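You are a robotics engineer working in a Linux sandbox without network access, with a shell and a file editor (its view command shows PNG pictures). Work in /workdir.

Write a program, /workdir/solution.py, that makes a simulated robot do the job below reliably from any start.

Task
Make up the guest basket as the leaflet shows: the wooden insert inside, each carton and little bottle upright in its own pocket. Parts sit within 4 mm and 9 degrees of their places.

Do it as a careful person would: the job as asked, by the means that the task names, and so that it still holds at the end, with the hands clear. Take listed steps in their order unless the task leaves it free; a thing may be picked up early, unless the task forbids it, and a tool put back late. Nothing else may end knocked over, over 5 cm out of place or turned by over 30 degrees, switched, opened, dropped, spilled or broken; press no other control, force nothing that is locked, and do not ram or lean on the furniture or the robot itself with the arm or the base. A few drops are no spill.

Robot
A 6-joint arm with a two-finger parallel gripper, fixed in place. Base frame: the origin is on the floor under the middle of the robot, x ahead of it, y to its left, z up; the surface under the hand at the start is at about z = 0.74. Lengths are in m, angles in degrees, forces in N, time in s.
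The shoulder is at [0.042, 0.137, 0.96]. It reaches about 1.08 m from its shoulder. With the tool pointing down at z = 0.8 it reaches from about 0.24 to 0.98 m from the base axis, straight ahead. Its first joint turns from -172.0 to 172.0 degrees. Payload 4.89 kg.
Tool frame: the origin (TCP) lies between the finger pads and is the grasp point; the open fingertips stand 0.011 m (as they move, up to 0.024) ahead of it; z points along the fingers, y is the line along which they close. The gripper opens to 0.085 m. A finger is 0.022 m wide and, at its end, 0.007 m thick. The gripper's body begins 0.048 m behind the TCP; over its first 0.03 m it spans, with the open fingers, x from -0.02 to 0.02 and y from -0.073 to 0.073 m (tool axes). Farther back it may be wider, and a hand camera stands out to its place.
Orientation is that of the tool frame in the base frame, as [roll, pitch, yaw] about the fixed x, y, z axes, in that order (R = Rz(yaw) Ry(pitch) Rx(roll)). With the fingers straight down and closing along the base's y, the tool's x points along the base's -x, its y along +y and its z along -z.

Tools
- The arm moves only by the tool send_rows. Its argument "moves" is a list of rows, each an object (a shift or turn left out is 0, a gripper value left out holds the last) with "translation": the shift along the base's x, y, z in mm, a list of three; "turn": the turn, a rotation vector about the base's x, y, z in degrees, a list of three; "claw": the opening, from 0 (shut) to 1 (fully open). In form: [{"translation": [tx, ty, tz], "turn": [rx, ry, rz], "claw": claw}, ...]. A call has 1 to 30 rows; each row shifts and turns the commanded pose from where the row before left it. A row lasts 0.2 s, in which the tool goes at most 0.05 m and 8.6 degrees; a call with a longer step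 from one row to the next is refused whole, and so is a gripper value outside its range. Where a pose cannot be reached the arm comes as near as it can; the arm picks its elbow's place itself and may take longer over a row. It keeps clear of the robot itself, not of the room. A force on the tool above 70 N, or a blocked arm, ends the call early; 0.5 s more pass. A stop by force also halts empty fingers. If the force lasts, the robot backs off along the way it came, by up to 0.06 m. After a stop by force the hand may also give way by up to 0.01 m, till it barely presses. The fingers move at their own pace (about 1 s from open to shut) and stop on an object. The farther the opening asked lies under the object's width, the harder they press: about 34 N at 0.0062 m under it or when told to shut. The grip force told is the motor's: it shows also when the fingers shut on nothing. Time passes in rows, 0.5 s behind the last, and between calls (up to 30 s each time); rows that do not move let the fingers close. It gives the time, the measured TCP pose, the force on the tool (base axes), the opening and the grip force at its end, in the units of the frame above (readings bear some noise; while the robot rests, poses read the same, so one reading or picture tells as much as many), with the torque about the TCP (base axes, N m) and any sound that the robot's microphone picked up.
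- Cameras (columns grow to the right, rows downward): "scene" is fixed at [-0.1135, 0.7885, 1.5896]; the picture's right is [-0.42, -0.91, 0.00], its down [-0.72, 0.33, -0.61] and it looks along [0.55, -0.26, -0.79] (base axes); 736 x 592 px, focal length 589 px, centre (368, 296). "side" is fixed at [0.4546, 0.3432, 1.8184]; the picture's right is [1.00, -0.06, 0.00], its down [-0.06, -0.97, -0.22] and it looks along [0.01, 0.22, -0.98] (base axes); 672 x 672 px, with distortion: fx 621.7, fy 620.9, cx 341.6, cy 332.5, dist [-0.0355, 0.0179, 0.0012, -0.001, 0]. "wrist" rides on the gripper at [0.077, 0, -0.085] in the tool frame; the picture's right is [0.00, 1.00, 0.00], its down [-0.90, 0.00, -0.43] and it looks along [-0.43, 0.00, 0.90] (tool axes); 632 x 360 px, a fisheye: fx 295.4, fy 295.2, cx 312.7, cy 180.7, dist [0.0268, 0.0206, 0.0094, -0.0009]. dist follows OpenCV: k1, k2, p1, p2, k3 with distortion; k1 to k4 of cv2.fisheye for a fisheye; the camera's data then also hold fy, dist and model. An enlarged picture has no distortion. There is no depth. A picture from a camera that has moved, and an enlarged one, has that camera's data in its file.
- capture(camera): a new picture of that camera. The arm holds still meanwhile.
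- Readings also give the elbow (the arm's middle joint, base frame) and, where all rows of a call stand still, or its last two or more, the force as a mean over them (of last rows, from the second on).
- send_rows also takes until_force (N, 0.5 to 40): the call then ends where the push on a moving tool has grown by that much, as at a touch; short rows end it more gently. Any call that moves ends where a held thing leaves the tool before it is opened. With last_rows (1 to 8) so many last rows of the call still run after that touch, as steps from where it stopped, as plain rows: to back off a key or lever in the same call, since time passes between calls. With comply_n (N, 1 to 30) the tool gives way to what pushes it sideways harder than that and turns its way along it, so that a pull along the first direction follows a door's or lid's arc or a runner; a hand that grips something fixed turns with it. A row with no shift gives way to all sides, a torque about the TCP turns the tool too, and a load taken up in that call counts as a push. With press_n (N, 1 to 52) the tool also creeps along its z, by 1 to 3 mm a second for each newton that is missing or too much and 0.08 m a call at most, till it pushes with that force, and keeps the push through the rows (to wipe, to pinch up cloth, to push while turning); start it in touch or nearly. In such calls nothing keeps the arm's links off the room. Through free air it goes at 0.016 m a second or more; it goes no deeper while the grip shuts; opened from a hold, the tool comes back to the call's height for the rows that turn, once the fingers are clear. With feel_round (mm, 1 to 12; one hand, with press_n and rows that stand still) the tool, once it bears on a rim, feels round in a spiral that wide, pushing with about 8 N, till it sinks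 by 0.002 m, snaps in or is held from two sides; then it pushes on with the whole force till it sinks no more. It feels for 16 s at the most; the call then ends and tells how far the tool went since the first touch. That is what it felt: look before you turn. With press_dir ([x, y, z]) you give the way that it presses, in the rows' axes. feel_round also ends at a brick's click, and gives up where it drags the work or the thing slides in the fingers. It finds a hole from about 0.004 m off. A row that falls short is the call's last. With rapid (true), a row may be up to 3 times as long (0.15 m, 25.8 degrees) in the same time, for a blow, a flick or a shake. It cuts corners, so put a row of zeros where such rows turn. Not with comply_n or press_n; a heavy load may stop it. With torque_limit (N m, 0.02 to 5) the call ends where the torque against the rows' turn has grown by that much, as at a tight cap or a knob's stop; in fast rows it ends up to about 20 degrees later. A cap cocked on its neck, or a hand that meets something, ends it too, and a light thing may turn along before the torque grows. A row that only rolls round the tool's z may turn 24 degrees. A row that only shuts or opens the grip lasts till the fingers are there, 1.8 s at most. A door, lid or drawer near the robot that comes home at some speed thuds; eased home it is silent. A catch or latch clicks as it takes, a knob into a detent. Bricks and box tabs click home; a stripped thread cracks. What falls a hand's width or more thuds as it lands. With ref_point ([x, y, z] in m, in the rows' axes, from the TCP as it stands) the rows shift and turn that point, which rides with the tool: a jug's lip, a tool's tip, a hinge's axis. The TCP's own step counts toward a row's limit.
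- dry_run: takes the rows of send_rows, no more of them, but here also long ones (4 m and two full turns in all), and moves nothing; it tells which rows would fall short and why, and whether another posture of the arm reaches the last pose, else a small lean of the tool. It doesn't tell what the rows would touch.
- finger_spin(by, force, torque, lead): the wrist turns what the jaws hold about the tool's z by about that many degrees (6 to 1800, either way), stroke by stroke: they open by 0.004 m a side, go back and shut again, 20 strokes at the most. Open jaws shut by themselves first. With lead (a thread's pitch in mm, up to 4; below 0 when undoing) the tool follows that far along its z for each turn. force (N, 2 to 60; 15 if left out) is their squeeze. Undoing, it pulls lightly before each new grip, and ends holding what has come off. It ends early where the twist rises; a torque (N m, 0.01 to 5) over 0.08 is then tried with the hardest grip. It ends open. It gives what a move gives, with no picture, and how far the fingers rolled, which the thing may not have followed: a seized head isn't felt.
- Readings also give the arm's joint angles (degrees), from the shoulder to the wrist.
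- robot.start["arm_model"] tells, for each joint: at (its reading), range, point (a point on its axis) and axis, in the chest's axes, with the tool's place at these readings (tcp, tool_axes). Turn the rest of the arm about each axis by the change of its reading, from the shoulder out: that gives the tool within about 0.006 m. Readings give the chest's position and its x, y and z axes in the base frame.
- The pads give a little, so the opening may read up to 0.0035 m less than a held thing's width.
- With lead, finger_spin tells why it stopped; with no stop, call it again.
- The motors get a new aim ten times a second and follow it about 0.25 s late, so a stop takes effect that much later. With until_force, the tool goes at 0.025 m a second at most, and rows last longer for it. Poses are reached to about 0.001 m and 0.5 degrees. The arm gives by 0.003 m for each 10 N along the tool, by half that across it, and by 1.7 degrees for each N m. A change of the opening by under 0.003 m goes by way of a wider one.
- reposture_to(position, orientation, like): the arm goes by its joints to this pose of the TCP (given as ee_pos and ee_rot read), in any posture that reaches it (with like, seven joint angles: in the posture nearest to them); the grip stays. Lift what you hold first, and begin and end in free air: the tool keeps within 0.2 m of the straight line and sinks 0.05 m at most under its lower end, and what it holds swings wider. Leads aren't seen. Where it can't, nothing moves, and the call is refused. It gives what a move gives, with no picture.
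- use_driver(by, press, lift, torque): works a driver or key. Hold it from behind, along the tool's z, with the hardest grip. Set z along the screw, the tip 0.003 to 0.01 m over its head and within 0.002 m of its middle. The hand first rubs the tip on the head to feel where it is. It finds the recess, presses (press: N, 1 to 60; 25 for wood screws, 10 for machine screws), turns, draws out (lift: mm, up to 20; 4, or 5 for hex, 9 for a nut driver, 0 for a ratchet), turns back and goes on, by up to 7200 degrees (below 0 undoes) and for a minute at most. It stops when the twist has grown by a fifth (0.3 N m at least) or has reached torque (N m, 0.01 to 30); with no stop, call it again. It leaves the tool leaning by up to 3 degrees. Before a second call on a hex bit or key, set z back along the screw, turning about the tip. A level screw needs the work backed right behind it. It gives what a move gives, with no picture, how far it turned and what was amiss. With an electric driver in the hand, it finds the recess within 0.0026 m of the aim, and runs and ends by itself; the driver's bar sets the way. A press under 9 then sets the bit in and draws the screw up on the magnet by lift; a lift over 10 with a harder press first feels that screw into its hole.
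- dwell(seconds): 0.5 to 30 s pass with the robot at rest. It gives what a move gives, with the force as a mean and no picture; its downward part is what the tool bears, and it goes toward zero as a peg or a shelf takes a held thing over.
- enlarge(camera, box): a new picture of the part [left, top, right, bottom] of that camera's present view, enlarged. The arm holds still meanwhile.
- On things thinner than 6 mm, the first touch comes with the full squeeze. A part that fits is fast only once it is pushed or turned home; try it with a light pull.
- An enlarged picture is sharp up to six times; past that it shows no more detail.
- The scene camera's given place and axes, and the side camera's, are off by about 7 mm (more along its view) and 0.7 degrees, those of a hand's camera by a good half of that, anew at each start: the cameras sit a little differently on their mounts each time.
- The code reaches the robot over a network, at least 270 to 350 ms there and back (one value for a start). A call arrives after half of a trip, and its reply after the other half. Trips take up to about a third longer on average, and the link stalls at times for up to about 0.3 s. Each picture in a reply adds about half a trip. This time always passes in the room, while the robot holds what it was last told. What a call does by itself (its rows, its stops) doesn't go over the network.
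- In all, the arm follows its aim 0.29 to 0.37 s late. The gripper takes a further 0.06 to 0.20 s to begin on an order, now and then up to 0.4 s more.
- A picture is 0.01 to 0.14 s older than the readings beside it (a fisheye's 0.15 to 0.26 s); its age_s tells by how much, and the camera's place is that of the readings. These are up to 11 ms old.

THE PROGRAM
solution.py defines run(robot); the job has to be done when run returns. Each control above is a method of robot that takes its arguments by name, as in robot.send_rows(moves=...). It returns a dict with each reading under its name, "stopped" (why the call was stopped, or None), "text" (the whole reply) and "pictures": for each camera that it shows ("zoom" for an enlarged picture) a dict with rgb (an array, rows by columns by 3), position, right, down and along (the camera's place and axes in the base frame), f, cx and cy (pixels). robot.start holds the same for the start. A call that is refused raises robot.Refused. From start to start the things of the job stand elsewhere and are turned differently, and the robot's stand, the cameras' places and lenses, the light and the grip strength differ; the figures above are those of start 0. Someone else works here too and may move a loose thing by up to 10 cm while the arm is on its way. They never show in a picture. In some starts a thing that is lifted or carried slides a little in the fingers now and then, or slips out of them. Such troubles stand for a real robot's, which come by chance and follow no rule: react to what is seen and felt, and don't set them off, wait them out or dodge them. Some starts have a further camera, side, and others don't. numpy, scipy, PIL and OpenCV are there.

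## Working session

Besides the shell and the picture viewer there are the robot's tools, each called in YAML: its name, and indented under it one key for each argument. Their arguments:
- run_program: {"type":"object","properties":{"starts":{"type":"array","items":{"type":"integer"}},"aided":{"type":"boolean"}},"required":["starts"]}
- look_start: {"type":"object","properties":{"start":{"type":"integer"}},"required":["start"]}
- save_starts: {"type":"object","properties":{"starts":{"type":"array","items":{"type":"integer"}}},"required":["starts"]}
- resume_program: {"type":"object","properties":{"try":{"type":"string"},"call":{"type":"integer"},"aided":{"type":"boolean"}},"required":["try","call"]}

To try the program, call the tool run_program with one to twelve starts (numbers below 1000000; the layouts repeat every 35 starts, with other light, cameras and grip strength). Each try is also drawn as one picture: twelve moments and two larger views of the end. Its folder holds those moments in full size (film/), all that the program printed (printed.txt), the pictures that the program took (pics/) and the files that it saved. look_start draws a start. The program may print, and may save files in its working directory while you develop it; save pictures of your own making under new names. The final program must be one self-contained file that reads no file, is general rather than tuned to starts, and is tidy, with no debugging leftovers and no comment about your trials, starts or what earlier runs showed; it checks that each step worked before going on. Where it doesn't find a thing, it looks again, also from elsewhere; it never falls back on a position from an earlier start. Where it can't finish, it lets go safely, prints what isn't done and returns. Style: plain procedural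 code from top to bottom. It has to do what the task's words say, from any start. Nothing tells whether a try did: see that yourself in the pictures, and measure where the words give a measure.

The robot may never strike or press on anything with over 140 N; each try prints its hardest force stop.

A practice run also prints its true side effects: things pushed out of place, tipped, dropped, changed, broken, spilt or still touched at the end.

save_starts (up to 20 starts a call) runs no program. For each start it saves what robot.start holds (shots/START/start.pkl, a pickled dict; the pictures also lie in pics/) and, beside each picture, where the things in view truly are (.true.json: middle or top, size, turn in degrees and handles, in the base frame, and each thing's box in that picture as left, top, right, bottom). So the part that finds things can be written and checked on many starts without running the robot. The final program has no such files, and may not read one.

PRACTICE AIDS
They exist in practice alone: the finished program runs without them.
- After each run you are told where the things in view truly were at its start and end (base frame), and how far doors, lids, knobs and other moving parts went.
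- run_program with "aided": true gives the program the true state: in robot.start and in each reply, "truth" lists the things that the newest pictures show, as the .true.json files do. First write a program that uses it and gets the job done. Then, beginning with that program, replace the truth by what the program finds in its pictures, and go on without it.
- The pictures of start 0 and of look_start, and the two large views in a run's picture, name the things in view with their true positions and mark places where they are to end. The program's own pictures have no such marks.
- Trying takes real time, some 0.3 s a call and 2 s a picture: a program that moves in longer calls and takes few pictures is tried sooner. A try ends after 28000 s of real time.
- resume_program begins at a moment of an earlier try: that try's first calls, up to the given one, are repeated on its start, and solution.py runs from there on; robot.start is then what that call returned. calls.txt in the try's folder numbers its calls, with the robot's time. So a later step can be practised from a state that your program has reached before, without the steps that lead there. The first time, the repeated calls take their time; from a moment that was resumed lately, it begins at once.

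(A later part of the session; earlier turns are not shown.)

View /workdir/tmp/a.jpg

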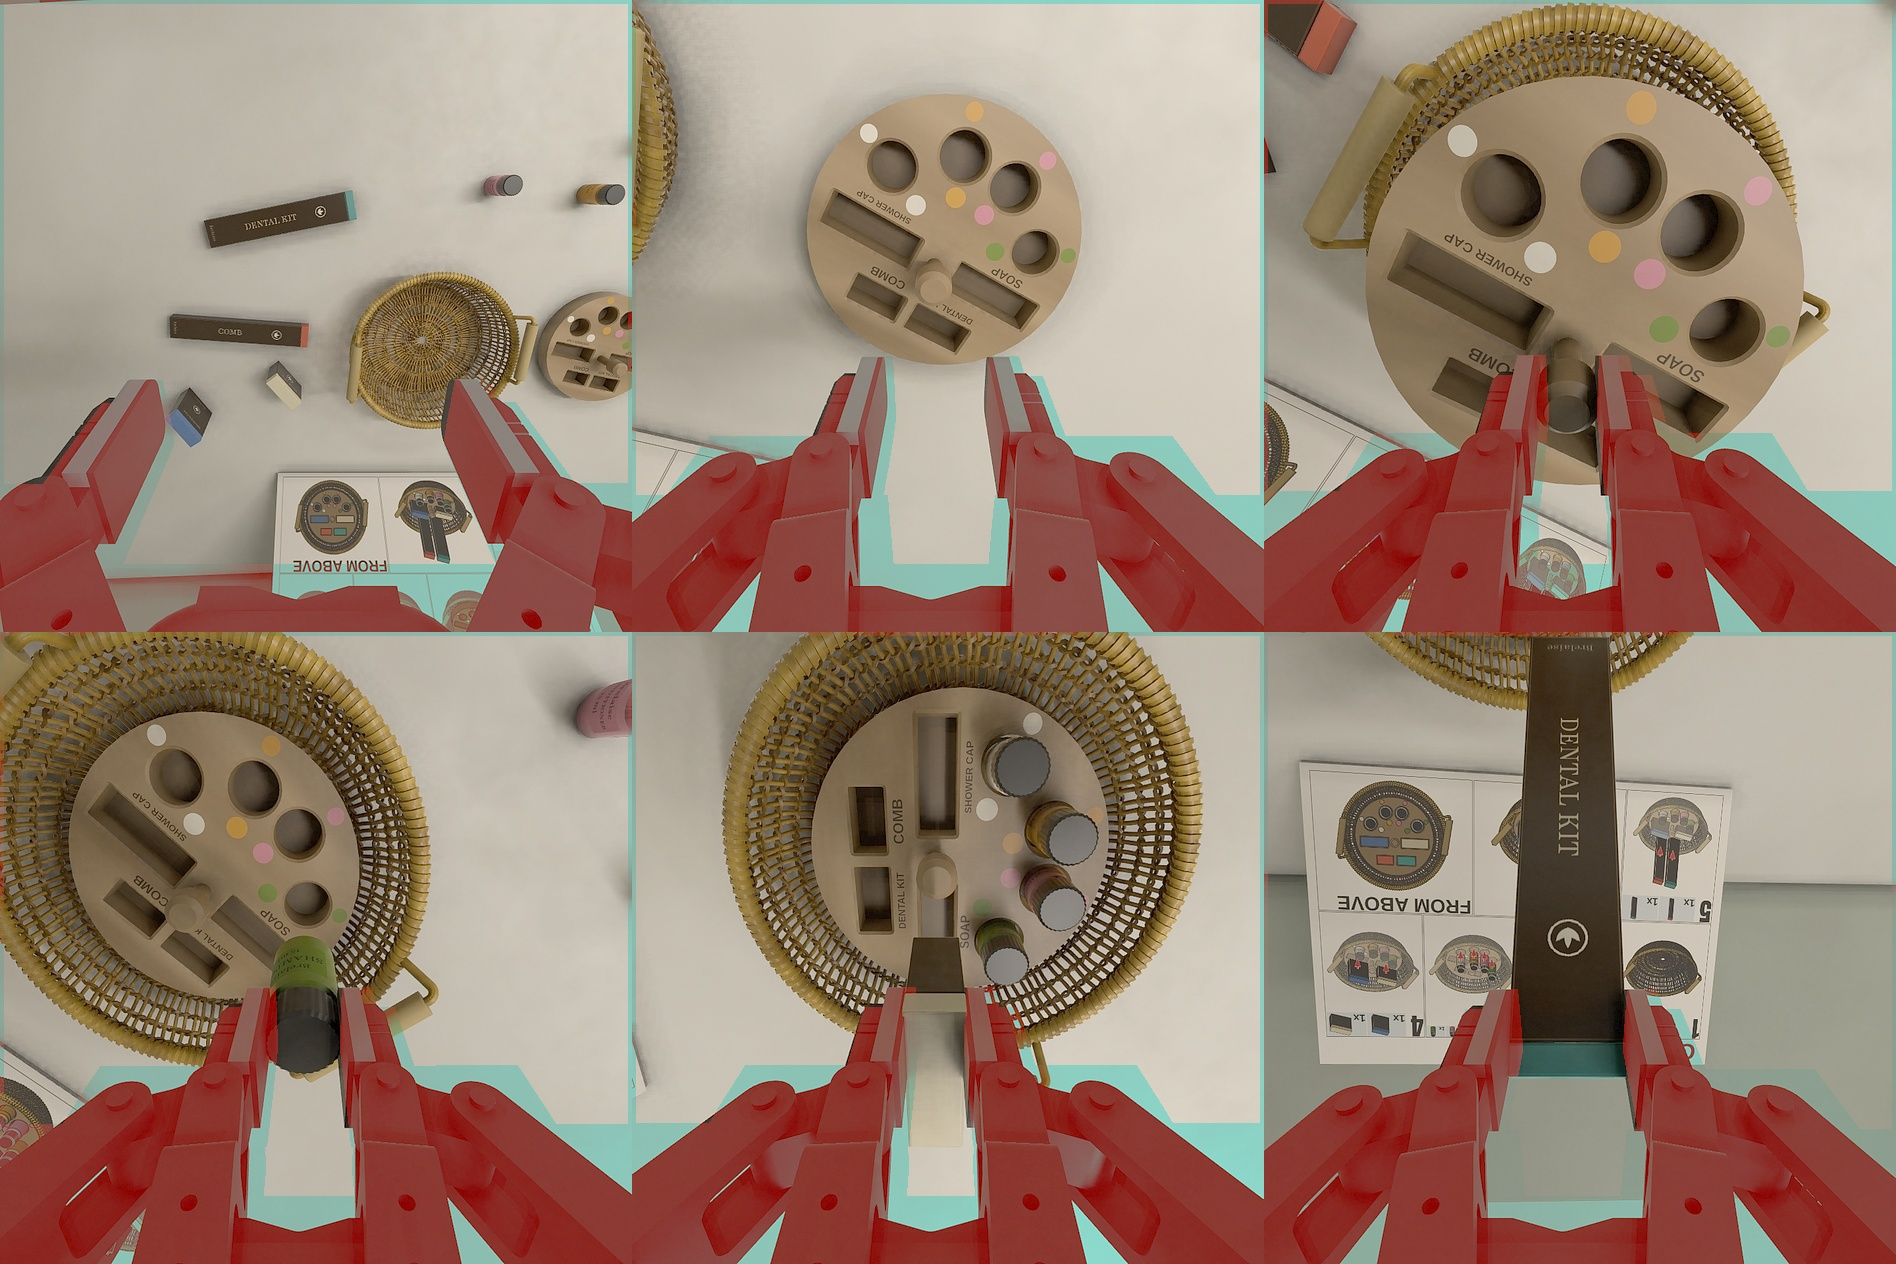

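run_program:
  starts: [2,3,4,5,6,7,8,9,10,11,12,13]
  aided: true

```text
start 2: the program ran to its end; ended at 464 s after 242 calls; force stops 0; side effects: none; picture: runs/011_start2/film.png
truly, at the start (base frame, m): guest basket middle [0.559, 0.612, 0.784], turned -42.0 degrees; wooden insert middle [0.38, 0.811, 0.773], turned -33.0 degrees; guest soap carton middle [0.449, 0.464, 0.766], turned -26.0 degrees; shower cap carton middle [0.733, 0.435, 0.776], turned 132.0 degrees; dental kit carton middle [0.543, 0.341, 0.748], turned 32.0 degrees; comb carton middle [0.724, 0.368, 0.748], turned 48.0 degrees; guest shampoo miniature middle [0.169, 0.811, 0.767], turned 50.0 degrees; guest conditioner miniature middle [0.321, 0.941, 0.767], turned 57.0 degrees; guest bath gel miniature middle [0.351, 0.59, 0.767], turned -75.0 degrees; guest lotion miniature middle [0.251, 0.941, 0.767], turned -139.0 degrees
truly, at the end (base frame, m): guest basket middle [0.56, 0.612, 0.784], turned -42.0 degrees; wooden insert middle [0.56, 0.613, 0.778], turned -42.0 degrees; guest soap carton middle [0.536, 0.65, 0.775], turned -42.0 degrees; shower cap carton middle [0.598, 0.595, 0.785], turned 138.0 degrees; dental kit carton middle [0.576, 0.664, 0.845], turned -42.0 degrees; comb carton middle [0.607, 0.636, 0.845], turned -42.0 degrees; guest shampoo miniature middle [0.509, 0.628, 0.776], turned 63.0 degrees; guest conditioner miniature middle [0.516, 0.588, 0.776], turned 64.0 degrees; guest bath gel miniature middle [0.539, 0.567, 0.776], turned -162.0 degrees; guest lotion miniature middle [0.579, 0.563, 0.776], turned 153.0 degrees; leaflet middle [0.737, 0.785, 0.873], turned -42.0 degrees
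[ 18.4] found 10 False
[ 43.6] plan insert True 0.09 0.0 [-0.  12.  70.4]
[ 84.3] put insert True -0.08 [-0.9 -0.8  0.2]
[ 90.0] plan shampoo True 0.51 0.0 [-0.  -0.  61.2]
[125.1] put shampoo True -0.3 [0.3 0.7 1.6]
[130.7] plan conditioner True 1.91 30.0 [-7.3 -2.  59.1]
[165.8] put conditioner True 0.09 [-0.1  1.4 -0.6]
[171.3] plan bath gel True 0.84 0.0 [ 0.  -0.  61.2]
[207.5] put bath gel False 0.0 [-1.   0.1  3.7]
[213.3] plan lotion True 1.37 15.0 [ 3.4  2.  60.6]
[245.7] put lotion True 0.1 [0.1 0.  0.3]
[251.0] plan soap True 3.5 0.0 [14.   0.  57.2]
[287.0] put soap False -0.25 [-0.7  0.2  4.3]
[292.6] plan shower cap True 1.84 0.0 [ 0. -0. 88.]
[326.6] put shower cap True -0.1 [1.  0.  0.3]
[332.3] plan dental kit True 5.39 45.0 [ -0.  -17.6 159.3]
[371.6] put dental kit True 20.35 [ 1.   0.9 -1.4]
[394.5] put dental kit True 0.74 [ 0.8 -0.8  1.2]
[402.8] plan comb True 10.45 60.0 [ -0.  -19.2 180.8]
[446.6] put comb True -0.04 [0.  1.2 1.8]
[450.3] !! MOVED comb [-3.  2. -1.] tilt 1 hand at [ -9.7 -19.2 123.5]
[455.6]   seen comb moved [-3.3  3.9 -0.8] tilt 0 yaw -42.0 z [0.749, 0.941]

start 3: the program ran to its end; ended at 466 s after 250 calls; force stops 0; side effects: none; picture: runs/011_start3/film.png
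truly, at the start (base frame, m): guest basket middle [0.528, 0.562, 0.784], turned -26.0 degrees; wooden insert middle [0.385, 0.801, 0.773], turned 34.0 degrees; guest soap carton middle [0.769, 0.44, 0.766], turned 147.0 degrees; shower cap carton middle [0.434, 0.316, 0.776], turned -59.0 degrees; dental kit carton middle [0.674, 0.25, 0.748], turned 58.0 degrees; comb carton middle [0.712, 0.357, 0.748], turned 53.0 degrees; guest shampoo miniature middle [0.172, 0.51, 0.767], turned 174.0 degrees; guest conditioner miniature middle [0.285, 0.695, 0.767], turned 101.0 degrees; guest bath gel miniature middle [0.244, 0.751, 0.767], turned 53.0 degrees; guest lotion miniature middle [0.225, 0.856, 0.767], turned -15.0 degrees
truly, at the end (base frame, m): guest basket middle [0.529, 0.563, 0.784], turned -26.0 degrees; wooden insert middle [0.529, 0.565, 0.778], turned -27.0 degrees; guest soap carton middle [0.497, 0.594, 0.775], turned 153.0 degrees; shower cap carton middle [0.571, 0.557, 0.785], turned -27.0 degrees; dental kit carton middle [0.531, 0.617, 0.845], turned -27.0 degrees; comb carton middle [0.568, 0.598, 0.845], turned -27.0 degrees; guest shampoo miniature middle [0.477, 0.565, 0.776], turned 123.0 degrees; guest conditioner miniature middle [0.492, 0.53, 0.776], turned 123.0 degrees; guest bath gel miniature middle [0.52, 0.515, 0.776], turned -28.0 degrees; guest lotion miniature middle [0.56, 0.523, 0.776], turned -72.0 degrees
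[ 19.1] found 10 False
[ 45.1] plan insert True 0.49 0.0 [-0.  12.  70.4]
[ 79.9] put insert True -0.1 [ 0.5 -1.2  0.5]
[ 85.8] plan shampoo True 0.5 0.0 [ 0.   0.  61.2]
[119.6] put shampoo True -0.0 [-0.5  0.6 -0.1]
[124.8] plan conditioner True 0.57 0.0 [-0.   0.  61.2]
[162.7] put conditioner True -0.0 [-0.9  0.5 -0.2]
[168.2] plan bath gel True 0.51 0.0 [-0.  -0.  61.2]
[203.6] put bath gel True -0.2 [-0.3 -0.4  0.7]
[209.5] plan lotion True 0.36 0.0 [-0.  -0.  61.2]
[249.2] put lotion True -0.1 [ 0.1 -0.3  0.7]
[254.5] plan soap True 3.68 0.0 [-14.    0.   57.2]
[292.5] put soap True 0.17 [ 0.9 -0.2  0.8]
[298.4] plan shower cap True 1.85 0.0 [-0.  0. 88.]
[330.5] put shower cap True 0.2 [ 0.2 -0.5  0.3]
[336.4] plan dental kit True 5.38 45.0 [ -0.  -17.6 187.3]
[375.4] put dental kit True 20.8 [-0.3 -0.6 -0.8]
[397.5] put dental kit True 0.31 [1.2 0.1 1.6]
[405.9] plan comb True 11.26 60.0 [ -0.  -22.  168.4]
[449.6] put comb False -0.37 [0.8 0.1 1.7]
[454.9] !! MOVED comb [-4.  2. -1.] tilt 0 hand at [ -3.2 -22.6 170.7]
[458.4]   seen comb moved [-5.9  2.8 -0.5] tilt 0 yaw -27.0 z [0.749, 0.941]

start 4: the program ran to its end; ended at 443 s after 233 calls; force stops 0; side effects: none; picture: runs/011_start4/film.png
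truly, at the start (base frame, m): guest basket middle [0.304, 0.546, 0.784], turned 138.0 degrees; wooden insert middle [0.346, 0.908, 0.773], turned 123.0 degrees; guest soap carton middle [0.658, 0.551, 0.766], turned -120.0 degrees; shower cap carton middle [0.565, 0.636, 0.776], turned 174.0 degrees; dental kit carton middle [0.558, 0.387, 0.748], turned 75.0 degrees; comb carton middle [0.6, 0.499, 0.748], turned 41.0 degrees; guest shampoo miniature middle [0.604, 0.717, 0.767], turned -141.0 degrees; guest conditioner miniature middle [0.148, 0.626, 0.767], turned -131.0 degrees; guest bath gel miniature middle [0.111, 0.935, 0.767], turned 9.0 degrees; guest lotion miniature middle [0.3, 0.763, 0.767], turned 180.0 degrees
truly, at the end (base frame, m): guest basket middle [0.304, 0.546, 0.784], turned 138.0 degrees; wooden insert middle [0.305, 0.545, 0.778], turned -42.0 degrees; guest soap carton middle [0.283, 0.581, 0.775], turned -42.0 degrees; shower cap carton middle [0.343, 0.527, 0.785], turned 138.0 degrees; dental kit carton middle [0.32, 0.595, 0.845], turned -42.0 degrees; comb carton middle [0.351, 0.567, 0.845], turned -42.0 degrees; guest shampoo miniature middle [0.254, 0.56, 0.776], turned -117.0 degrees; guest conditioner miniature middle [0.261, 0.521, 0.776], turned -178.0 degrees; guest bath gel miniature middle [0.285, 0.498, 0.776], turned 47.0 degrees; guest lotion miniature middle [0.324, 0.497, 0.776], turned 108.0 degrees
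[ 19.3] found 10 False
[ 49.0] plan insert True 2.38 15.0 [-2.8 14.8 69.8]
[ 84.6] put insert True -0.13 [-0.4 -0.4  1.5]
[ 90.1] plan shampoo True 0.99 15.0 [ 3.8  1.  60.6]
[127.0] put shampoo True -0.11 [0.  0.3 0.6]
[132.2] plan conditioner True 0.62 0.0 [ 0.   0.  61.2]
[160.7] put conditioner True -0.2 [1.2 0.5 0.3]
[166.0] plan bath gel True 1.63 15.0 [-1.  -3.8 60.6]
[197.1] put bath gel True 0.09 [ 0.1 -0.3  0.3]
[202.5] plan lotion True 0.61 0.0 [ 0.   0.  61.2]
[236.2] put lotion True 0.2 [ 0.4 -0.1  0.1]
[241.7] plan soap True 3.36 0.0 [14.  -0.  57.2]
[279.3] put soap True -0.08 [ 0.4 -0.2  1.1]
[284.5] plan shower cap True 1.87 0.0 [ 0. -0. 88.]
[321.3] put shower cap True 0.1 [-0.3 -0.4 -0.3]
[326.5] plan dental kit True 6.24 60.0 [ -0.  -18.7 166.5]
[374.4] put dental kit True 0.3 [0.  0.3 0.4]
[383.4] plan comb True 9.55 60.0 [ -0.  -22.  182.4]
[425.7] put comb True 0.4 [ 0.3  0.1 -0.1]
[430.0] !! MOVED comb [-3.  3. -1.] tilt 0 hand at [ -9.3 -20.4 125. ]
[435.3]   seen comb moved [-4.5  4.5 -1.2] tilt 0 yaw -42.0 z [0.749, 0.941]

start 5: the program crashed; ended at 601 s after 340 calls; force stops 0; side effects: none; picture: runs/011_start5/film.png
truly, at the start (base frame, m): guest basket middle [0.6, 0.622, 0.784], turned 119.0 degrees; wooden insert middle [0.429, 0.934, 0.773], turned 86.0 degrees; guest soap carton middle [0.594, 0.311, 0.766], turned 10.0 degrees; shower cap carton middle [0.828, 0.474, 0.776], turned -84.0 degrees; dental kit carton middle [0.723, 0.306, 0.748], turned 48.0 degrees; comb carton middle [0.767, 0.363, 0.748], turned 45.0 degrees; guest shampoo miniature middle [0.337, 0.637, 0.767], turned -158.0 degrees; guest conditioner miniature middle [0.42, 0.729, 0.767], turned 129.0 degrees; guest bath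 gel miniature middle [0.245, 0.535, 0.767], turned 100.0 degrees; guest lotion miniature middle [0.289, 0.661, 0.767], turned -166.0 degrees
truly, at the end (base frame, m): guest basket middle [0.595, 0.591, 0.784], turned 130.0 degrees; wooden insert middle [0.587, 0.776, 0.773], turned 2.0 degrees; guest soap carton middle [0.545, 0.787, 0.77], turned 2.0 degrees; shower cap carton middle [0.628, 0.79, 0.78], turned -178.0 degrees; dental kit carton middle [0.562, 0.823, 0.84], turned 2.0 degrees; comb carton middle [0.524, 0.76, 0.798], turned 77.0 degrees; guest shampoo miniature middle [0.542, 0.749, 0.773], turned -150.0 degrees; guest conditioner miniature middle [0.573, 0.727, 0.771], turned 168.0 degrees; guest bath gel miniature middle [0.245, 0.535, 0.767], turned 100.0 degrees; guest lotion miniature middle [0.636, 0.754, 0.771], turned -179.0 degrees; leaflet middle [0.799, 0.809, 0.873], turned -46.0 degrees
0.2]
not done: bath gel
[228.9] plan lotion True 0.78 15.0 [ 2.8  2.8 60.6]
[274.5]   in hand lotion [-0.2  0.9 -0.3] tilt 4 vs 0.28 yaw -178.0 vs -177.85 opening 23.4
[286.2] !! MOVED conditioner [3. 0. 0.] tilt 0 hand at [61.  23.  34.5]
[286.2] put lotion True 0.4 [ 0.2 -0.1 -0.2]
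[291.2] plan soap True 4.87 15.0 [10.   0.  56.7]
[329.9] put soap True 0.02 [-0.7 -0.1  0.6]
[335.1] plan shower cap True 3.95 30.0 [13.1 -0.  84.5]
[357.7]   in hand shower cap [ 1.   0.3 -6.2] tilt 0 vs 0.26 yaw -178.0 vs -177.95 opening 18.0
[369.6] put shower cap True 0.77 [ 0.  -1.2  0.9]
[375.0] plan dental kit True 5.59 45.0 [ -0.  -17.6 173.3]
[418.5] put dental kit True 0.14 [ 0.4 -0.9  1.2]
[426.3] plan comb True 11.04 60.0 [ -0.  -22.  154.4]
[448.8] STOP stopped in row 13: the held thing left the tool; the commanded pose is now the measured one [-0.5  0.2 -0.6]
[448.8] TEXT 0.2175, 1.2202]
joints allow a turn about the tool's z of: [280.0, -60.0]
chest position: [0.0001, 0.0, 0.9601]
chest axes: [[1.0, 0.0003, 0.0001], [-0.0003, 1.0, -0.0001], [-0.0001, 0.0001, 1.0]]
heard: thud
stopped in row 13: the held thing left the tool; the commanded pose is now the measured one
[451.9] !! SLID comb [203.5 126.8  90.8] tilt 90 vs 77.91 opening 0.0
[451.9] search comb
[471.0] found 11 True
[471.0] plan comb False 16.15 90.0 [ -0.  -17.6 169.7]
[514.2] put comb True 0.1 [-0.5 -0.2  0.5]
[519.5] plan comb True 8.49 45.0 [ -0.  -18.  187.7]
[536.3] STOP stopped in row 10: the held thing left the tool; the commanded pose is now the measured one [-1.4  3.6 -0.5]
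[540.5] !! SLID comb [-393.6   83.9   46.8] tilt 90 vs 63.21 opening 0.0
[540.5] search comb
[561.8] found 11 True
[561.8] plan comb True 8.47 45.0 [ -0.  -18.  187.7]
[597.1] !! MOVED dental kit [ 0. -3.  0.] tilt 2 hand at [-39.8 -65.3 148.4]
Traceback (most recent call last):
  File "solution.py", line 771, in run
    if not deliver(name):
           ~~~~~~~^^^^^^
  File "solution.py", line 760, in deliver
    put(name, plan, at_home)
    ~~~^^^^^^^^^^^^^^^^^^^^^
  File "solution.py", line 736, in put
    observe(view, name)
    ~~~~~~~^^^^^^^^^^^^
  File "solution.py", line 829, in observe
    for n,t in view['truth'].items():
               ~~~~^^^^^^^^^
TypeError: 'NoneType' object is not subscriptable

start 6: the program ran to its end; ended at 494 s after 260 calls; force stops 0; side effects: none; picture: runs/011_start6/film.png
truly, at the start (base frame, m): guest basket middle [0.506, 0.5, 0.784], turned -49.0 degrees; wooden insert middle [0.404, 0.753, 0.773], turned -39.0 degrees; guest soap carton middle [0.539, 0.189, 0.766], turned 49.0 degrees; shower cap carton middle [0.716, 0.42, 0.776], turned 82.0 degrees; dental kit carton middle [0.611, 0.258, 0.748], turned 38.0 degrees; comb carton middle [0.699, 0.312, 0.748], turned 30.0 degrees; guest shampoo miniature middle [0.235, 0.822, 0.767], turned 122.0 degrees; guest conditioner miniature middle [0.174, 0.748, 0.767], turned 57.0 degrees; guest bath gel miniature middle [0.225, 0.706, 0.767], turned 161.0 degrees; guest lotion miniature middle [0.626, 0.62, 0.767], turned 130.0 degrees
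truly, at the end (base frame, m): guest basket middle [0.506, 0.5, 0.784], turned -49.0 degrees; wooden insert middle [0.506, 0.5, 0.778], turned -49.0 degrees; guest soap carton middle [0.488, 0.539, 0.775], turned 131.0 degrees; shower cap carton middle [0.542, 0.476, 0.785], turned 130.0 degrees; dental kit carton middle [0.528, 0.548, 0.845], turned -49.0 degrees; comb carton middle [0.556, 0.517, 0.845], turned -49.0 degrees; guest shampoo miniature middle [0.458, 0.52, 0.776], turned 131.0 degrees; guest conditioner miniature middle [0.46, 0.48, 0.776], turned 45.0 degrees; guest bath gel miniature middle [0.481, 0.457, 0.776], turned 56.0 degrees; guest lotion miniature middle [0.519, 0.448, 0.776], turned 70.0 degrees
[ 18.2] found 10 False
[ 43.6] plan insert True 0.1 0.0 [-0.  12.  70.4]
[ 79.5] put insert False 0.04 [-0.8  0.9  2.5]
[ 85.0] plan shampoo True 0.48 0.0 [-0.   0.  61.2]
[121.7] put shampoo True -0.1 [0.3 0.3 0.6]
[127.2] plan conditioner True 0.23 0.0 [-0.  -0.  61.2]
[164.1] put conditioner True -0.0 [0.7 0.1 0.2]
[169.7] plan bath gel True 0.87 0.0 [ 0.   0.  61.2]
[205.4] put bath gel True -0.1 [-0.1 -0.1  0.3]
[210.9] plan lotion True 0.53 0.0 [ 0.   0.  61.2]
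[250.3] put lotion True 0.2 [0.8 0.  0.6]
[256.0] plan soap True 3.85 0.0 [-14.    0.   57.2]
[294.0] put soap True 0.05 [0.1 0.3 0.1]
[299.5] plan shower cap True 1.97 0.0 [-0.  0. 88.]
[331.0] put shower cap True 0.1 [0.6 0.1 0.8]
[336.7] plan dental kit True 6.26 60.0 [ -0.  -18.7 152.5]
[380.3] put dental kit True -0.09 [-0.4 -0.5  1.2]
[389.4] plan comb False 15.61 90.0 [ -0.  -17.6 169.7]
[426.1] put comb True 0.1 [ 0.3 -0.6  0.8]
[431.5] plan comb True 8.38 45.0 [ -0.  -18.  187.7]
[475.7] put comb True -0.13 [-0.7 -0.7  0.7]
[480.0] !! MOVED comb [-3.  3.  0.] tilt 0 hand at [ -9.4 -18.  131.7]
[485.0]   seen comb moved [-3.8  4.4 -0.7] tilt 0 yaw -49.0 z [0.749, 0.941]

start 7: the program ran to its end; ended at 488 s after 265 calls; force stops 0; side effects: none; picture: runs/011_start7/film.png
truly, at the start (base frame, m): guest basket middle [0.591, 0.501, 0.784], turned -46.0 degrees; wooden insert middle [0.405, 0.683, 0.773], turned -43.0 degrees; guest soap carton middle [0.503, 0.303, 0.766], turned 112.0 degrees; shower cap carton middle [0.665, 0.633, 0.776], turned -31.0 degrees; dental kit carton middle [0.662, 0.206, 0.748], turned 70.0 degrees; comb carton middle [0.79, 0.334, 0.748], turned 24.0 degrees; guest shampoo miniature middle [0.305, 0.536, 0.767], turned -160.0 degrees; guest conditioner miniature middle [0.358, 0.499, 0.767], turned -60.0 degrees; guest bath gel miniature middle [0.43, 0.419, 0.767], turned -34.0 degrees; guest lotion miniature middle [0.384, 0.851, 0.767], turned 65.0 degrees
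truly, at the end (base frame, m): guest basket middle [0.59, 0.501, 0.784], turned -45.0 degrees; wooden insert middle [0.591, 0.5, 0.778], turned -47.0 degrees; guest soap carton middle [0.571, 0.538, 0.775], turned 132.0 degrees; shower cap carton middle [0.628, 0.479, 0.785], turned -47.0 degrees; dental kit carton middle [0.611, 0.548, 0.845], turned -47.0 degrees; comb carton middle [0.639, 0.518, 0.845], turned -47.0 degrees; guest shampoo miniature middle [0.542, 0.517, 0.776], turned 133.0 degrees; guest conditioner miniature middle [0.545, 0.479, 0.776], turned -32.0 degrees; guest bath gel miniature middle [0.567, 0.455, 0.776], turned -91.0 degrees; guest lotion miniature middle [0.607, 0.449, 0.776], turned 14.0 degrees; leaflet middle [0.819, 0.687, 0.873], turned -48.0 degrees
[ 19.1] found 10 False
[ 44.9] plan insert True 0.17 0.0 [-0.  12.  70.4]
[ 85.6] put insert True -0.12 [ 0.8 -0.1  0.3]
[ 91.0] plan shampoo True 0.53 0.0 [ 0.   0.  61.2]
[127.1] put shampoo True 0.0 [-0.7  0.3  0. ]
[132.8] plan conditioner True 0.42 0.0 [ 0.  -0.  61.2]
[166.2] put conditioner True -0.1 [-0.9  0.7  0.8]
[171.6] plan bath gel True 0.78 0.0 [-0.  -0.  61.2]
[209.2] put bath gel True -0.1 [0.2 0.1 0.5]
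[215.2] plan lotion True 1.1 15.0 [-3.8  1.  60.6]
[252.9] put lotion True 0.21 [0.4 0.5 0.3]
[259.0] plan soap True 3.91 0.0 [-14.    0.   57.2]
[299.9] put soap True -0.05 [0.5 0.3 0.7]
[305.3] plan shower cap True 1.8 0.0 [-0.  0. 88.]
[342.0] put shower cap True 0.0 [1.  0.3 1. ]
[348.0] plan dental kit True 5.54 45.0 [ -0.  -17.6 187.3]
[394.6] put dental kit True 20.96 [ 1.  -0.5 -0.7]
[417.0] put dental kit True 1.01 [-0.5  0.4  1.5]
[425.9] plan comb True 12.3 60.0 [ -0.  -19.2 152.8]
[470.5] put comb True 0.22 [-0.5  0.2  1.1]
[475.8] !! MOVED comb [-3.  2. -1.] tilt 0 hand at [-10.5 -18.6 157.5]
[479.4]   seen comb moved [-3.7  4.8 -1.1] tilt 0 yaw -47.0 z [0.749, 0.941]

start 8: the program ran to its end; ended at 503 s after 277 calls; force stops 0; side effects: none; picture: runs/011_start8/film.png
truly, at the start (base frame, m): guest basket middle [0.538, 0.474, 0.784], turned -34.0 degrees; wooden insert middle [0.39, 0.674, 0.773], turned -38.0 degrees; guest soap carton middle [0.733, 0.375, 0.766], turned -102.0 degrees; shower cap carton middle [0.818, 0.162, 0.776], turned 121.0 degrees; dental kit carton middle [0.534, 0.194, 0.748], turned 31.0 degrees; comb carton middle [0.698, 0.263, 0.748], turned 51.0 degrees; guest shampoo miniature middle [0.309, 0.376, 0.767], turned -15.0 degrees; guest conditioner miniature middle [0.263, 0.76, 0.767], turned -141.0 degrees; guest bath gel miniature middle [0.286, 0.569, 0.767], turned 67.0 degrees; guest lotion miniature middle [0.184, 0.727, 0.767], turned 50.0 degrees
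truly, at the end (base frame, m): guest basket middle [0.539, 0.474, 0.784], turned -34.0 degrees; wooden insert middle [0.538, 0.472, 0.778], turned -32.0 degrees; guest soap carton middle [0.51, 0.503, 0.775], turned 148.0 degrees; shower cap carton middle [0.579, 0.46, 0.785], turned 148.0 degrees; dental kit carton middle [0.543, 0.525, 0.845], turned -32.0 degrees; comb carton middle [0.58, 0.502, 0.845], turned -32.0 degrees; guest shampoo miniature middle [0.485, 0.476, 0.776], turned -47.0 degrees; guest conditioner miniature middle [0.497, 0.44, 0.776], turned -122.0 degrees; guest bath gel miniature middle [0.525, 0.422, 0.776], turned -3.0 degrees; guest lotion miniature middle [0.565, 0.427, 0.776], turned -16.0 degrees
[ 17.9] found 10 False
[ 42.7] plan insert True 0.3 0.0 [-0.  12.  70.4]
[ 71.2]   in hand insert [ 0.4  1.8 -0.3] tilt 4 vs 0.5 yaw -33.0 vs -34.2 opening 18.8
[ 83.6] !! SLID insert [ 1.6 -0.6 -0.8] tilt 0 vs 0.32 opening 18.8
[ 83.6] put insert True -0.51 [0.4 0.  0.8]
[ 89.0] plan shampoo True 0.41 0.0 [-0.  -0.  61.2]
[121.8] put shampoo True 18.4 [ 0.  -0.3  0.1]
[135.0] put shampoo True 0.0 [ 0.1 -1.   0.7]
[140.3] plan conditioner True 0.57 0.0 [ 0.   0.  61.2]
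[179.4] put conditioner True 0.2 [0.2 0.2 0.4]
[184.9] plan bath gel True 0.49 0.0 [-0.   0.  61.2]
[222.6] put bath gel True -0.3 [-0.9  0.9  1. ]
[228.1] plan lotion True 0.32 0.0 [-0.  -0.  61.2]
[267.6] put lotion True -0.1 [-0.3 -1.  -0.3]
[273.1] plan soap True 3.93 0.0 [-14.    0.   57.2]
[311.6] put soap True -0.1 [ 0.5 -0.5  0.2]
[317.1] plan shower cap True 1.63 0.0 [ 0. -0. 88.]
[356.2] put shower cap True 0.19 [0.6 0.5 0.5]
[361.7] plan dental kit True 5.26 45.0 [ -0.  -17.6 173.3]
[397.5] !! SLID dental kit [2.5 0.2 2.6] tilt 0 vs 0.28 opening 35.8
[406.4] put dental kit True 2.99 [ 0.8  0.2 -0.4]
[415.1]   seen dental kit moved [-0.1 -1.2 -3. ] tilt 0 yaw -32.0 z [0.749, 0.941]
[415.1] plan comb True 10.96 60.0 [ -0.  -19.2 152.8]
[422.8] !! MOVED comb [-85. -44.   0.] tilt 90 hand at [-45.   36.   50.4]
[441.9] plan comb True 10.96 60.0 [ -0.  -19.2 152.8]
[444.3]   seen comb moved [-85. -44.   0.] tilt 90 yaw 53.0 z [0.74, 0.756]
[444.3] plan comb True 9.63 60.0 [ -0.  -19.2 180.8]
[486.3] put comb True 0.29 [-0.1  0.1  0.9]
[490.0] !! MOVED comb [-4.  2. -1.] tilt 0 hand at [ -4.9 -19.7 125. ]
[495.4]   seen comb moved [-5.5  2.9 -1.1] tilt 0 yaw -32.0 z [0.749, 0.941]

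start 9: the program ran to its end; ended at 458 s after 226 calls; force stops 0; side effects: none; picture: runs/011_start9/film.png
truly, at the start (base frame, m): guest basket middle [0.492, 0.56, 0.784], turned -42.0 degrees; wooden insert middle [0.345, 0.781, 0.773], turned -27.0 degrees; guest soap carton middle [0.471, 0.266, 0.766], turned 122.0 degrees; shower cap carton middle [0.757, 0.557, 0.776], turned 4.0 degrees; dental kit carton middle [0.616, 0.274, 0.748], turned 49.0 degrees; comb carton middle [0.691, 0.347, 0.748], turned 58.0 degrees; guest shampoo miniature middle [0.1, 0.807, 0.767], turned 155.0 degrees; guest conditioner miniature middle [0.143, 0.835, 0.767], turned -155.0 degrees; guest bath gel miniature middle [0.233, 0.931, 0.767], turned 120.0 degrees; guest lotion miniature middle [0.223, 0.448, 0.767], turned 41.0 degrees
truly, at the end (base frame, m): guest basket middle [0.492, 0.56, 0.784], turned -42.0 degrees; wooden insert middle [0.493, 0.56, 0.778], turned -42.0 degrees; guest soap carton middle [0.47, 0.596, 0.775], turned 138.0 degrees; shower cap carton middle [0.532, 0.541, 0.785], turned -42.0 degrees; dental kit carton middle [0.509, 0.61, 0.845], turned -42.0 degrees; comb carton middle [0.54, 0.583, 0.845], turned -42.0 degrees; guest shampoo miniature middle [0.443, 0.574, 0.776], turned 169.0 degrees; guest conditioner miniature middle [0.45, 0.535, 0.776], turned -176.0 degrees; guest bath gel miniature middle [0.473, 0.514, 0.776], turned 3.0 degrees; guest lotion miniature middle [0.512, 0.51, 0.776], turned -26.0 degrees
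[ 20.0] found 10 False
[ 46.8] plan insert True 0.07 0.0 [-0.  12.  70.4]
[ 78.8] put insert True -0.06 [0.  0.1 0.2]
[ 84.5] plan shampoo True 0.49 0.0 [-0.   0.  61.2]
[115.2] put shampoo True -0.2 [-0.4 -0.1  0.2]
[120.7] plan conditioner True 0.27 0.0 [ 0.   0.  61.2]
[153.7] put conditioner True -0.1 [1.2 0.8 0.7]
[159.2] plan bath gel True 1.66 15.0 [-2.8  2.8 60.6]
[196.6] put bath gel True -0.19 [0.5 0.9 0. ]
[202.2] plan lotion True 0.51 0.0 [-0.  -0.  61.2]
[238.3] put lotion False -0.0 [-0.3 -0.1  2.7]
[244.0] plan soap True 3.92 0.0 [-14.    0.   57.2]
[284.7] put soap True -0.22 [-0.1 -0.1  0.1]
[290.4] plan shower cap True 2.16 0.0 [-7.  0. 88.]
[322.5] put shower cap True 0.11 [ 0.  -0.2  1.5]
[328.1] plan dental kit True 5.12 45.0 [ -0.  -17.6 187.3]
[369.1] put dental kit True -0.19 [ 1.1 -0.8 -0.1]
[377.8] plan comb True 11.15 60.0 [ -0.  -19.2 152.8]
[418.7] put comb True 20.14 [0.5 0.8 0.6]
[441.4] put comb True 0.07 [-0.3  0.5  1.2]
[446.9] !! MOVED comb [-2.  2. -1.] tilt 1 hand at [ -9.  -18.3 157.2]
[450.6]   seen comb moved [-3.7  4.6 -0.9] tilt 0 yaw -42.0 z [0.749, 0.941]

start 10: the program ran to its end; ended at 618 s after 342 calls; force stops 0; side effects: none; picture: runs/011_start10/film.png
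truly, at the start (base frame, m): guest basket middle [0.397, 0.441, 0.784], turned -139.0 degrees; wooden insert middle [0.307, 0.694, 0.773], turned 32.0 degrees; guest soap carton middle [0.536, 0.556, 0.766], turned 42.0 degrees; shower cap carton middle [0.574, 0.495, 0.776], turned -68.0 degrees; dental kit carton middle [0.535, 0.254, 0.748], turned 45.0 degrees; comb carton middle [0.67, 0.325, 0.748], turned 61.0 degrees; guest shampoo miniature middle [0.259, 0.548, 0.767], turned -49.0 degrees; guest conditioner miniature middle [0.053, 0.698, 0.767], turned 113.0 degrees; guest bath gel miniature middle [0.253, 0.868, 0.767], turned 31.0 degrees; guest lotion miniature middle [0.197, 0.581, 0.767], turned 157.0 degrees
truly, at the end (base frame, m): guest basket middle [0.397, 0.44, 0.784], turned -139.0 degrees; wooden insert middle [0.397, 0.441, 0.778], turned 41.0 degrees; guest soap carton middle [0.359, 0.422, 0.775], turned 41.0 degrees; shower cap carton middle [0.42, 0.476, 0.785], turned -138.0 degrees; dental kit carton middle [0.35, 0.462, 0.845], turned 41.0 degrees; comb carton middle [0.381, 0.49, 0.845], turned 41.0 degrees; guest shampoo miniature middle [0.378, 0.391, 0.776], turned 49.0 degrees; guest conditioner miniature middle [0.417, 0.394, 0.776], turned 57.0 degrees; guest bath gel miniature middle [0.442, 0.415, 0.776], turned -5.0 degrees; guest lotion miniature middle [0.448, 0.453, 0.776], turned -87.0 degrees
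[ 17.6] found 10 False
[ 42.2] plan insert True 2.05 0.0 [-0.  12.  70.4]
[ 69.4] STOP stopped in row 12: the held thing left the tool; the commanded pose is now the measured one [ 0.8 -0.5  1.2]
[ 69.4] search insert
[ 87.7] found 11 True
[ 87.7] plan insert True 2.06 0.0 [-0.  12.  70.4]
[125.8] put insert True -0.06 [-0.3 -0.5  0.2]
[131.1] plan shampoo True 0.06 0.0 [ 0.  -0.  61.2]
[150.9] STOP stopped in row 8: the held thing left the tool; the commanded pose is now the measured one [ 1.5 -0.3  0.9]
[150.9] !! MOVED lotion [-34.  23. -15.] tilt 90 hand at [ 73.9 -42.6 135.9]
[150.9] search shampoo
[169.0] found 11 True
[169.0] plan shampoo True 7.37 45.0 [ -0.  -16.4  62.4]
[208.3] put shampoo True 0.27 [0.2 0.2 0.9]
[214.1] plan conditioner True 0.11 0.0 [-0.   0.  61.2]
[247.0] put conditioner True 0.1 [ 0.4 -0.5  0.4]
[252.2] plan bath gel True 0.2 0.0 [-0.  -0.  61.2]
[287.2] put bath gel True 0.2 [-0.3  0.6  0.4]
[292.4] plan lotion True 5.89 45.0 [ -0.  -16.4  62.4]
[312.6] STOP stopped in row 10: the held thing left the tool; the commanded pose is now the measured one [ 0.8 -0.8  0.9]
[312.6] search lotion
[332.1] found 11 True
[332.1] plan lotion True 6.73 45.0 [ -0.  -16.4  62.4]
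[362.0]   in hand lotion [-0.6  0.1 -0.3] tilt 2 vs 0.2 yaw -88.0 vs -3.9 opening 23.4
[372.3] put lotion True 19.41 [ 0.   0.  -0.8]
[387.5] put lotion True 0.96 [ 0.6 -0.9  0.4]
[392.6] plan soap True 3.36 0.0 [14.  0. 68.]
[424.1] put soap True 0.2 [-0.7 -0.5  0.2]
[429.9] plan shower cap True 1.59 0.0 [ 0. -0. 88.]
[462.1] put shower cap True 0.9 [-0.5  1.   0.8]
[467.2] plan dental kit True 8.61 60.0 [ -0.  -21.6 154.2]
[505.8] put dental kit True 0.28 [ 0.1 -0.4  0.6]
[515.1] plan comb True 11.12 60.0 [ -0.  -22.  182.4]
[534.7] STOP stopped in row 8: the held thing left the tool; the commanded pose is now the measured one [-0.3 -0.8  0.3]
[537.8] !! SLID comb [137.7 261.3  71.1] tilt 90 vs 77.47 opening 0.0
[537.8] search comb
[559.4] found 11 True
[559.4] plan comb True 11.12 60.0 [ -0.  -22.  182.4]
[602.2] put comb True 0.28 [-0.7 -0.6  1. ]
[605.9] !! MOVED comb [-3. -3.  0.] tilt 0 hand at [ 20.5 -12.6 128.7]
[611.1]   seen comb moved [-4.6 -4.4 -1.1] tilt 0 yaw 41.0 z [0.749, 0.941]

start 11: the program ran to its end; ended at 1013 s after 528 calls; force stops 0; side effects: none; picture: runs/011_start11/film.png
truly, at the start (base frame, m): guest basket middle [0.312, 0.434, 0.784], turned -136.0 degrees; wooden insert middle [0.375, 0.773, 0.773], turned -45.0 degrees; guest soap carton middle [0.721, 0.422, 0.766], turned 112.0 degrees; shower cap carton middle [0.843, 0.606, 0.776], turned -87.0 degrees; dental kit carton middle [0.517, 0.3, 0.748], turned 14.0 degrees; comb carton middle [0.651, 0.353, 0.748], turned 61.0 degrees; guest shampoo miniature middle [0.238, 0.593, 0.767], turned -101.0 degrees; guest conditioner miniature middle [0.535, 0.592, 0.767], turned 163.0 degrees; guest bath gel miniature middle [0.154, 0.693, 0.767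], turned -114.0 degrees; guest lotion miniature middle [0.508, 0.666, 0.767], turned -36.0 degrees
truly, at the end (base frame, m): guest basket middle [0.312, 0.434, 0.784], turned -135.0 degrees; wooden insert middle [0.31, 0.432, 0.778], turned 49.0 degrees; guest soap carton middle [0.273, 0.409, 0.785], turned 50.0 degrees; shower cap carton middle [0.336, 0.481, 0.793], turned 50.0 degrees; dental kit carton middle [0.258, 0.446, 0.845], turned 49.0 degrees; comb carton middle [0.287, 0.479, 0.845], turned 49.0 degrees; guest shampoo miniature middle [0.296, 0.381, 0.776], turned -120.0 degrees; guest conditioner miniature middle [0.335, 0.388, 0.776], turned 156.0 degrees; guest bath gel miniature middle [0.17, 0.72, 0.767], turned -157.0 degrees; guest lotion miniature middle [0.425, 0.54, 0.767], turned -41.0 degrees
3] tilt 46 vs 0.0 opening 18.1
[842.3] !! MOVED shampoo [-8. -9.  0.] tilt 0 hand at [38.2 87.  72. ]
[842.3] !! MOVED conditioner [-8. -7.  0.] tilt 0 hand at [-0.8 83.  72. ]
[849.7] put shower cap True 28.01 [-0.5  0.8 -0.4]
[853.5]   in hand shower cap [-1.6 -2.   1.3] tilt 46 vs 0.32 yaw 45.0 vs 45.0 opening 18.1
[853.5]   seen basket moved [-11. -10.   0.] tilt 0 yaw -136.0 z [0.74, 0.829]
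[853.5]   seen insert moved [-11. -10.   0.] tilt 0 yaw 47.0 z [0.745, 0.811]
[853.5]   seen soap moved [-11. -11.   0.] tilt 28 yaw 48.0 z [0.749, 0.82]
[853.5]   seen shampoo moved [-10. -11.   0.] tilt 0 yaw -122.0 z [0.749, 0.804]
[853.5]   seen conditioner moved [-10.  -9.   0.] tilt 0 yaw 154.0 z [0.749, 0.804]
[855.6]   in hand shower cap [-0.1  0.1  0.7] tilt 46 vs 0.2 yaw 47.0 vs 46.8 opening 18.1
[858.7] !! MOVED basket [-7. -7.  0.] tilt 0 hand at [20.3 40.1 62.6]
[858.7] !! MOVED insert [-7. -7.  0.] tilt 0 hand at [22.3 41.1 68.6]
[858.7] !! MOVED soap [-6. -8.  0.] tilt 28 hand at [59.3 63.1 61.6]
[858.7] !! MOVED shampoo [-5. -7.  0.] tilt 0 hand at [37.3 92.1 70.6]
[858.7] !! MOVED conditioner [-5. -6.  0.] tilt 0 hand at [-1.7 86.1 70.6]
[863.2] put shower cap True 28.52 [0.2 0.4 0.5]
[867.0]   in hand shower cap [ 0.4 -0.2  0.3] tilt 47 vs 0.4 yaw 47.0 vs 46.9 opening 18.1
[867.0]   seen basket moved [-8. -9.  0.] tilt 0 yaw -134.0 z [0.74, 0.829]
[867.0]   seen insert moved [-9. -9.  0.] tilt 0 yaw 49.0 z [0.745, 0.811]
[867.0]   seen soap moved [ -8. -10.   0.] tilt 28 yaw 50.0 z [0.749, 0.82]
[867.0]   seen shampoo moved [ -7. -10.   0.] tilt 0 yaw -120.0 z [0.749, 0.804]
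[867.0]   seen conditioner moved [-7. -8.  0.] tilt 0 yaw 156.0 z [0.749, 0.804]
[873.2]   seen shower cap moved [ -0.5   1.7 -85.7] tilt 51 yaw 51.0 z [0.749, 0.836]
not done: shower cap
[873.2] plan dental kit True 7.04 60.0 [ -0.  -18.7 166.5]
[914.8] put dental kit True -0.43 [-1.6 -0.2  0.8]
[924.0] plan comb True 9.28 45.0 [ -0.  -18.  187.7]
[959.6] !! SLID comb [1.3 0.6 1.5] tilt 4 vs 3.69 opening 31.0
[959.6]   in hand comb [-0.7 -0.5 -2.5] tilt 4 vs 3.69 yaw 49.0 vs 49.09 opening 31.0
[962.7] !! SLID comb [ 3.7 -0.8  2.5] tilt 4 vs 3.69 opening 31.0
[966.0] put comb True 4.09 [ 0.2  0.4 -0.1]
[981.1]   in hand comb [ 0.4 -0.2 -4.5] tilt 4 vs 3.56 yaw 49.0 vs 48.64 opening 31.0
[993.7] put comb True -0.23 [-0.1 -1.4  0.4]
[997.6] !! MOVED comb [-3. -4.  0.] tilt 1 hand at [ 19.1  -6.5 141.3]
[1002.8]   seen comb moved [-3.4 -4.  -0.6] tilt 0 yaw 49.0 z [0.749, 0.941]

start 12: the program ran to its end; ended at 517 s after 265 calls; force stops 0; side effects: none; picture: runs/011_start12/film.png
truly, at the start (base frame, m): guest basket middle [0.582, 0.536, 0.784], turned -134.0 degrees; wooden insert middle [0.487, 0.754, 0.773], turned -47.0 degrees; guest soap carton middle [0.727, 0.178, 0.766], turned -130.0 degrees; shower cap carton middle [0.564, 0.327, 0.776], turned -65.0 degrees; dental kit carton middle [0.731, 0.298, 0.748], turned 42.0 degrees; comb carton middle [0.789, 0.336, 0.748], turned 46.0 degrees; guest shampoo miniature middle [0.377, 0.682, 0.767], turned -11.0 degrees; guest conditioner miniature middle [0.39, 0.466, 0.767], turned -100.0 degrees; guest bath gel miniature middle [0.316, 0.674, 0.767], turned 139.0 degrees; guest lotion miniature middle [0.493, 0.91, 0.767], turned 119.0 degrees
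truly, at the end (base frame, m): guest basket middle [0.582, 0.536, 0.784], turned -134.0 degrees; wooden insert middle [0.582, 0.535, 0.778], turned -134.0 degrees; guest soap carton middle [0.62, 0.557, 0.775], turned -134.0 degrees; shower cap carton middle [0.563, 0.496, 0.785], turned 46.0 degrees; dental kit carton middle [0.633, 0.519, 0.845], turned 46.0 degrees; comb carton middle [0.603, 0.488, 0.845], turned 46.0 degrees; guest shampoo miniature middle [0.598, 0.586, 0.776], turned -28.0 degrees; guest conditioner miniature middle [0.559, 0.581, 0.776], turned -103.0 degrees; guest bath gel miniature middle [0.536, 0.557, 0.776], turned 122.0 degrees; guest lotion miniature middle [0.532, 0.518, 0.776], turned -28.0 degrees
[ 19.2] found 10 False
[ 46.9] plan insert True 2.58 0.0 [ 0.  12.  70.4]
[ 88.4] put insert True 0.01 [-0.9  0.7 -2. ]
[ 94.0] plan shampoo True 0.09 0.0 [-0.  -0.  61.2]
[129.6] put shampoo True 0.3 [0.  0.8 1.2]
[135.2] plan conditioner True 0.1 0.0 [ 0.  -0.  61.2]
[169.1] put conditioner True 0.2 [0.4 0.5 0.5]
[174.6] plan bath gel True 0.09 0.0 [-0.   0.  61.2]
[208.8] put bath gel True -0.2 [ 1.  -0.3  0.2]
[214.3] plan lotion True 2.99 30.0 [-3.8  6.6 59.1]
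[249.8] put lotion True -0.2 [0.9 0.8 0.4]
[255.3] plan soap True 2.81 0.0 [14.  -0.  57.2]
[293.1] put soap False -0.4 [-0.2  0.4  3.4]
[299.2] plan shower cap True 1.77 0.0 [-0.  0. 88.]
[337.3] put shower cap True 20.41 [ 0.  -0.6 -0.2]
[353.4] put shower cap True 0.1 [ 0.7  0.9 -0.2]
[359.1] plan dental kit True 6.9 60.0 [ -0.  -18.7 166.5]
[402.7] put dental kit True 20.21 [0.1 0.  0.3]
[426.1] put dental kit True 0.01 [-0.3  0.4  0.3]
[435.3] plan comb True 12.41 60.0 [ -0.  -22.  154.4]
[475.1] put comb True 18.25 [-0.3 -0.6  0. ]
[499.7] put comb True 0.4 [0.4 0.8 1.1]
[505.3] !! MOVED comb [2. 3. 0.] tilt 0 hand at [ 11.4 -20.2 158. ]
[509.0]   seen comb moved [ 4.1  4.6 -1.2] tilt 0 yaw 46.0 z [0.749, 0.941]

start 13: the program ran to its end; ended at 482 s after 257 calls; force stops 0; side effects: none; picture: runs/011_start13/film.png
truly, at the start (base frame, m): guest basket middle [0.391, 0.586, 0.784], turned -43.0 degrees; wooden insert middle [0.283, 0.804, 0.773], turned -134.0 degrees; guest soap carton middle [0.693, 0.534, 0.766], turned -127.0 degrees; shower cap carton middle [0.644, 0.618, 0.776], turned -47.0 degrees; dental kit carton middle [0.468, 0.305, 0.748], turned 33.0 degrees; comb carton middle [0.63, 0.414, 0.748], turned 27.0 degrees; guest shampoo miniature middle [0.176, 0.93, 0.767], turned -39.0 degrees; guest conditioner miniature middle [0.06, 0.714, 0.767], turned 147.0 degrees; guest bath gel miniature middle [0.09, 0.79, 0.767], turned 37.0 degrees; guest lotion miniature middle [0.227, 0.91, 0.767], turned 80.0 degrees
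truly, at the end (base frame, m): guest basket middle [0.391, 0.587, 0.784], turned -43.0 degrees; wooden insert middle [0.391, 0.586, 0.778], turned -43.0 degrees; guest soap carton middle [0.37, 0.623, 0.775], turned -43.0 degrees; shower cap carton middle [0.429, 0.567, 0.785], turned -43.0 degrees; dental kit carton middle [0.408, 0.637, 0.845], turned -43.0 degrees; comb carton middle [0.438, 0.608, 0.845], turned -43.0 degrees; guest shampoo miniature middle [0.34, 0.6, 0.776], turned -28.0 degrees; guest conditioner miniature middle [0.345, 0.561, 0.776], turned 137.0 degrees; guest bath gel miniature middle [0.37, 0.54, 0.776], turned -58.0 degrees; guest lotion miniature middle [0.41, 0.537, 0.776], turned 17.0 degrees
[ 19.4] found 10 False
[ 46.3] plan insert True 1.09 0.0 [ 0.  12.  70.4]
[ 87.3] put insert True -0.13 [-0.3  1.   0.4]
[ 92.8] plan shampoo True 1.18 15.0 [ 2.  -3.4 60.6]
[130.9] put shampoo True -0.1 [-0.6 -1.1  0.2]
[136.8] plan conditioner True 0.29 0.0 [-0.   0.  61.2]
[172.6] put conditioner True 0.2 [0.1 0.7 1.2]
[178.3] plan bath gel True 0.79 0.0 [-0.  -0.  61.2]
[212.8] put bath gel True 0.0 [-0.2  0.7 -0.1]
[218.3] plan lotion True 1.23 15.0 [-3.8  1.  60.6]
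[257.8] put lotion True -0.2 [-0.3 -0.5  0.3]
[263.2] plan soap True 3.36 0.0 [14.  -0.  57.2]
[303.3] put soap True -0.05 [0.3 0.2 0.6]
[308.7] plan shower cap True 1.97 0.0 [-0.  0. 88.]
[341.9] put shower cap True 0.2 [-0.9  0.7 -0.4]
[347.8] plan dental kit True 5.4 60.0 [ -0.  -18.7 180.5]
[390.2] put dental kit True 0.55 [0.2 1.2 1.4]
[399.0] plan comb True 9.34 60.0 [ -0.  -19.2 180.8]
[405.7] !! MOVED comb [ 61. -69.   0.] tilt 90 hand at [-39.4  74.8  49.1]
[420.6] plan comb True 9.34 60.0 [ -0.  -19.2 180.8]
[423.0]   seen comb moved [ 61. -69.   0.] tilt 90 yaw 28.0 z [0.74, 0.756]
[423.0] plan comb True 8.61 45.0 [ -0.  -18.  187.7]
[465.3] put comb True -0.03 [-0.1  0.1  1. ]
[469.0] !! MOVED comb [-3.  2.  0.] tilt 0 hand at [ -5.9 -19.7 132.3]
[474.0]   seen comb moved [-4.1  3.6 -0.8] tilt 0 yaw -43.0 z [0.749, 0.941]
```

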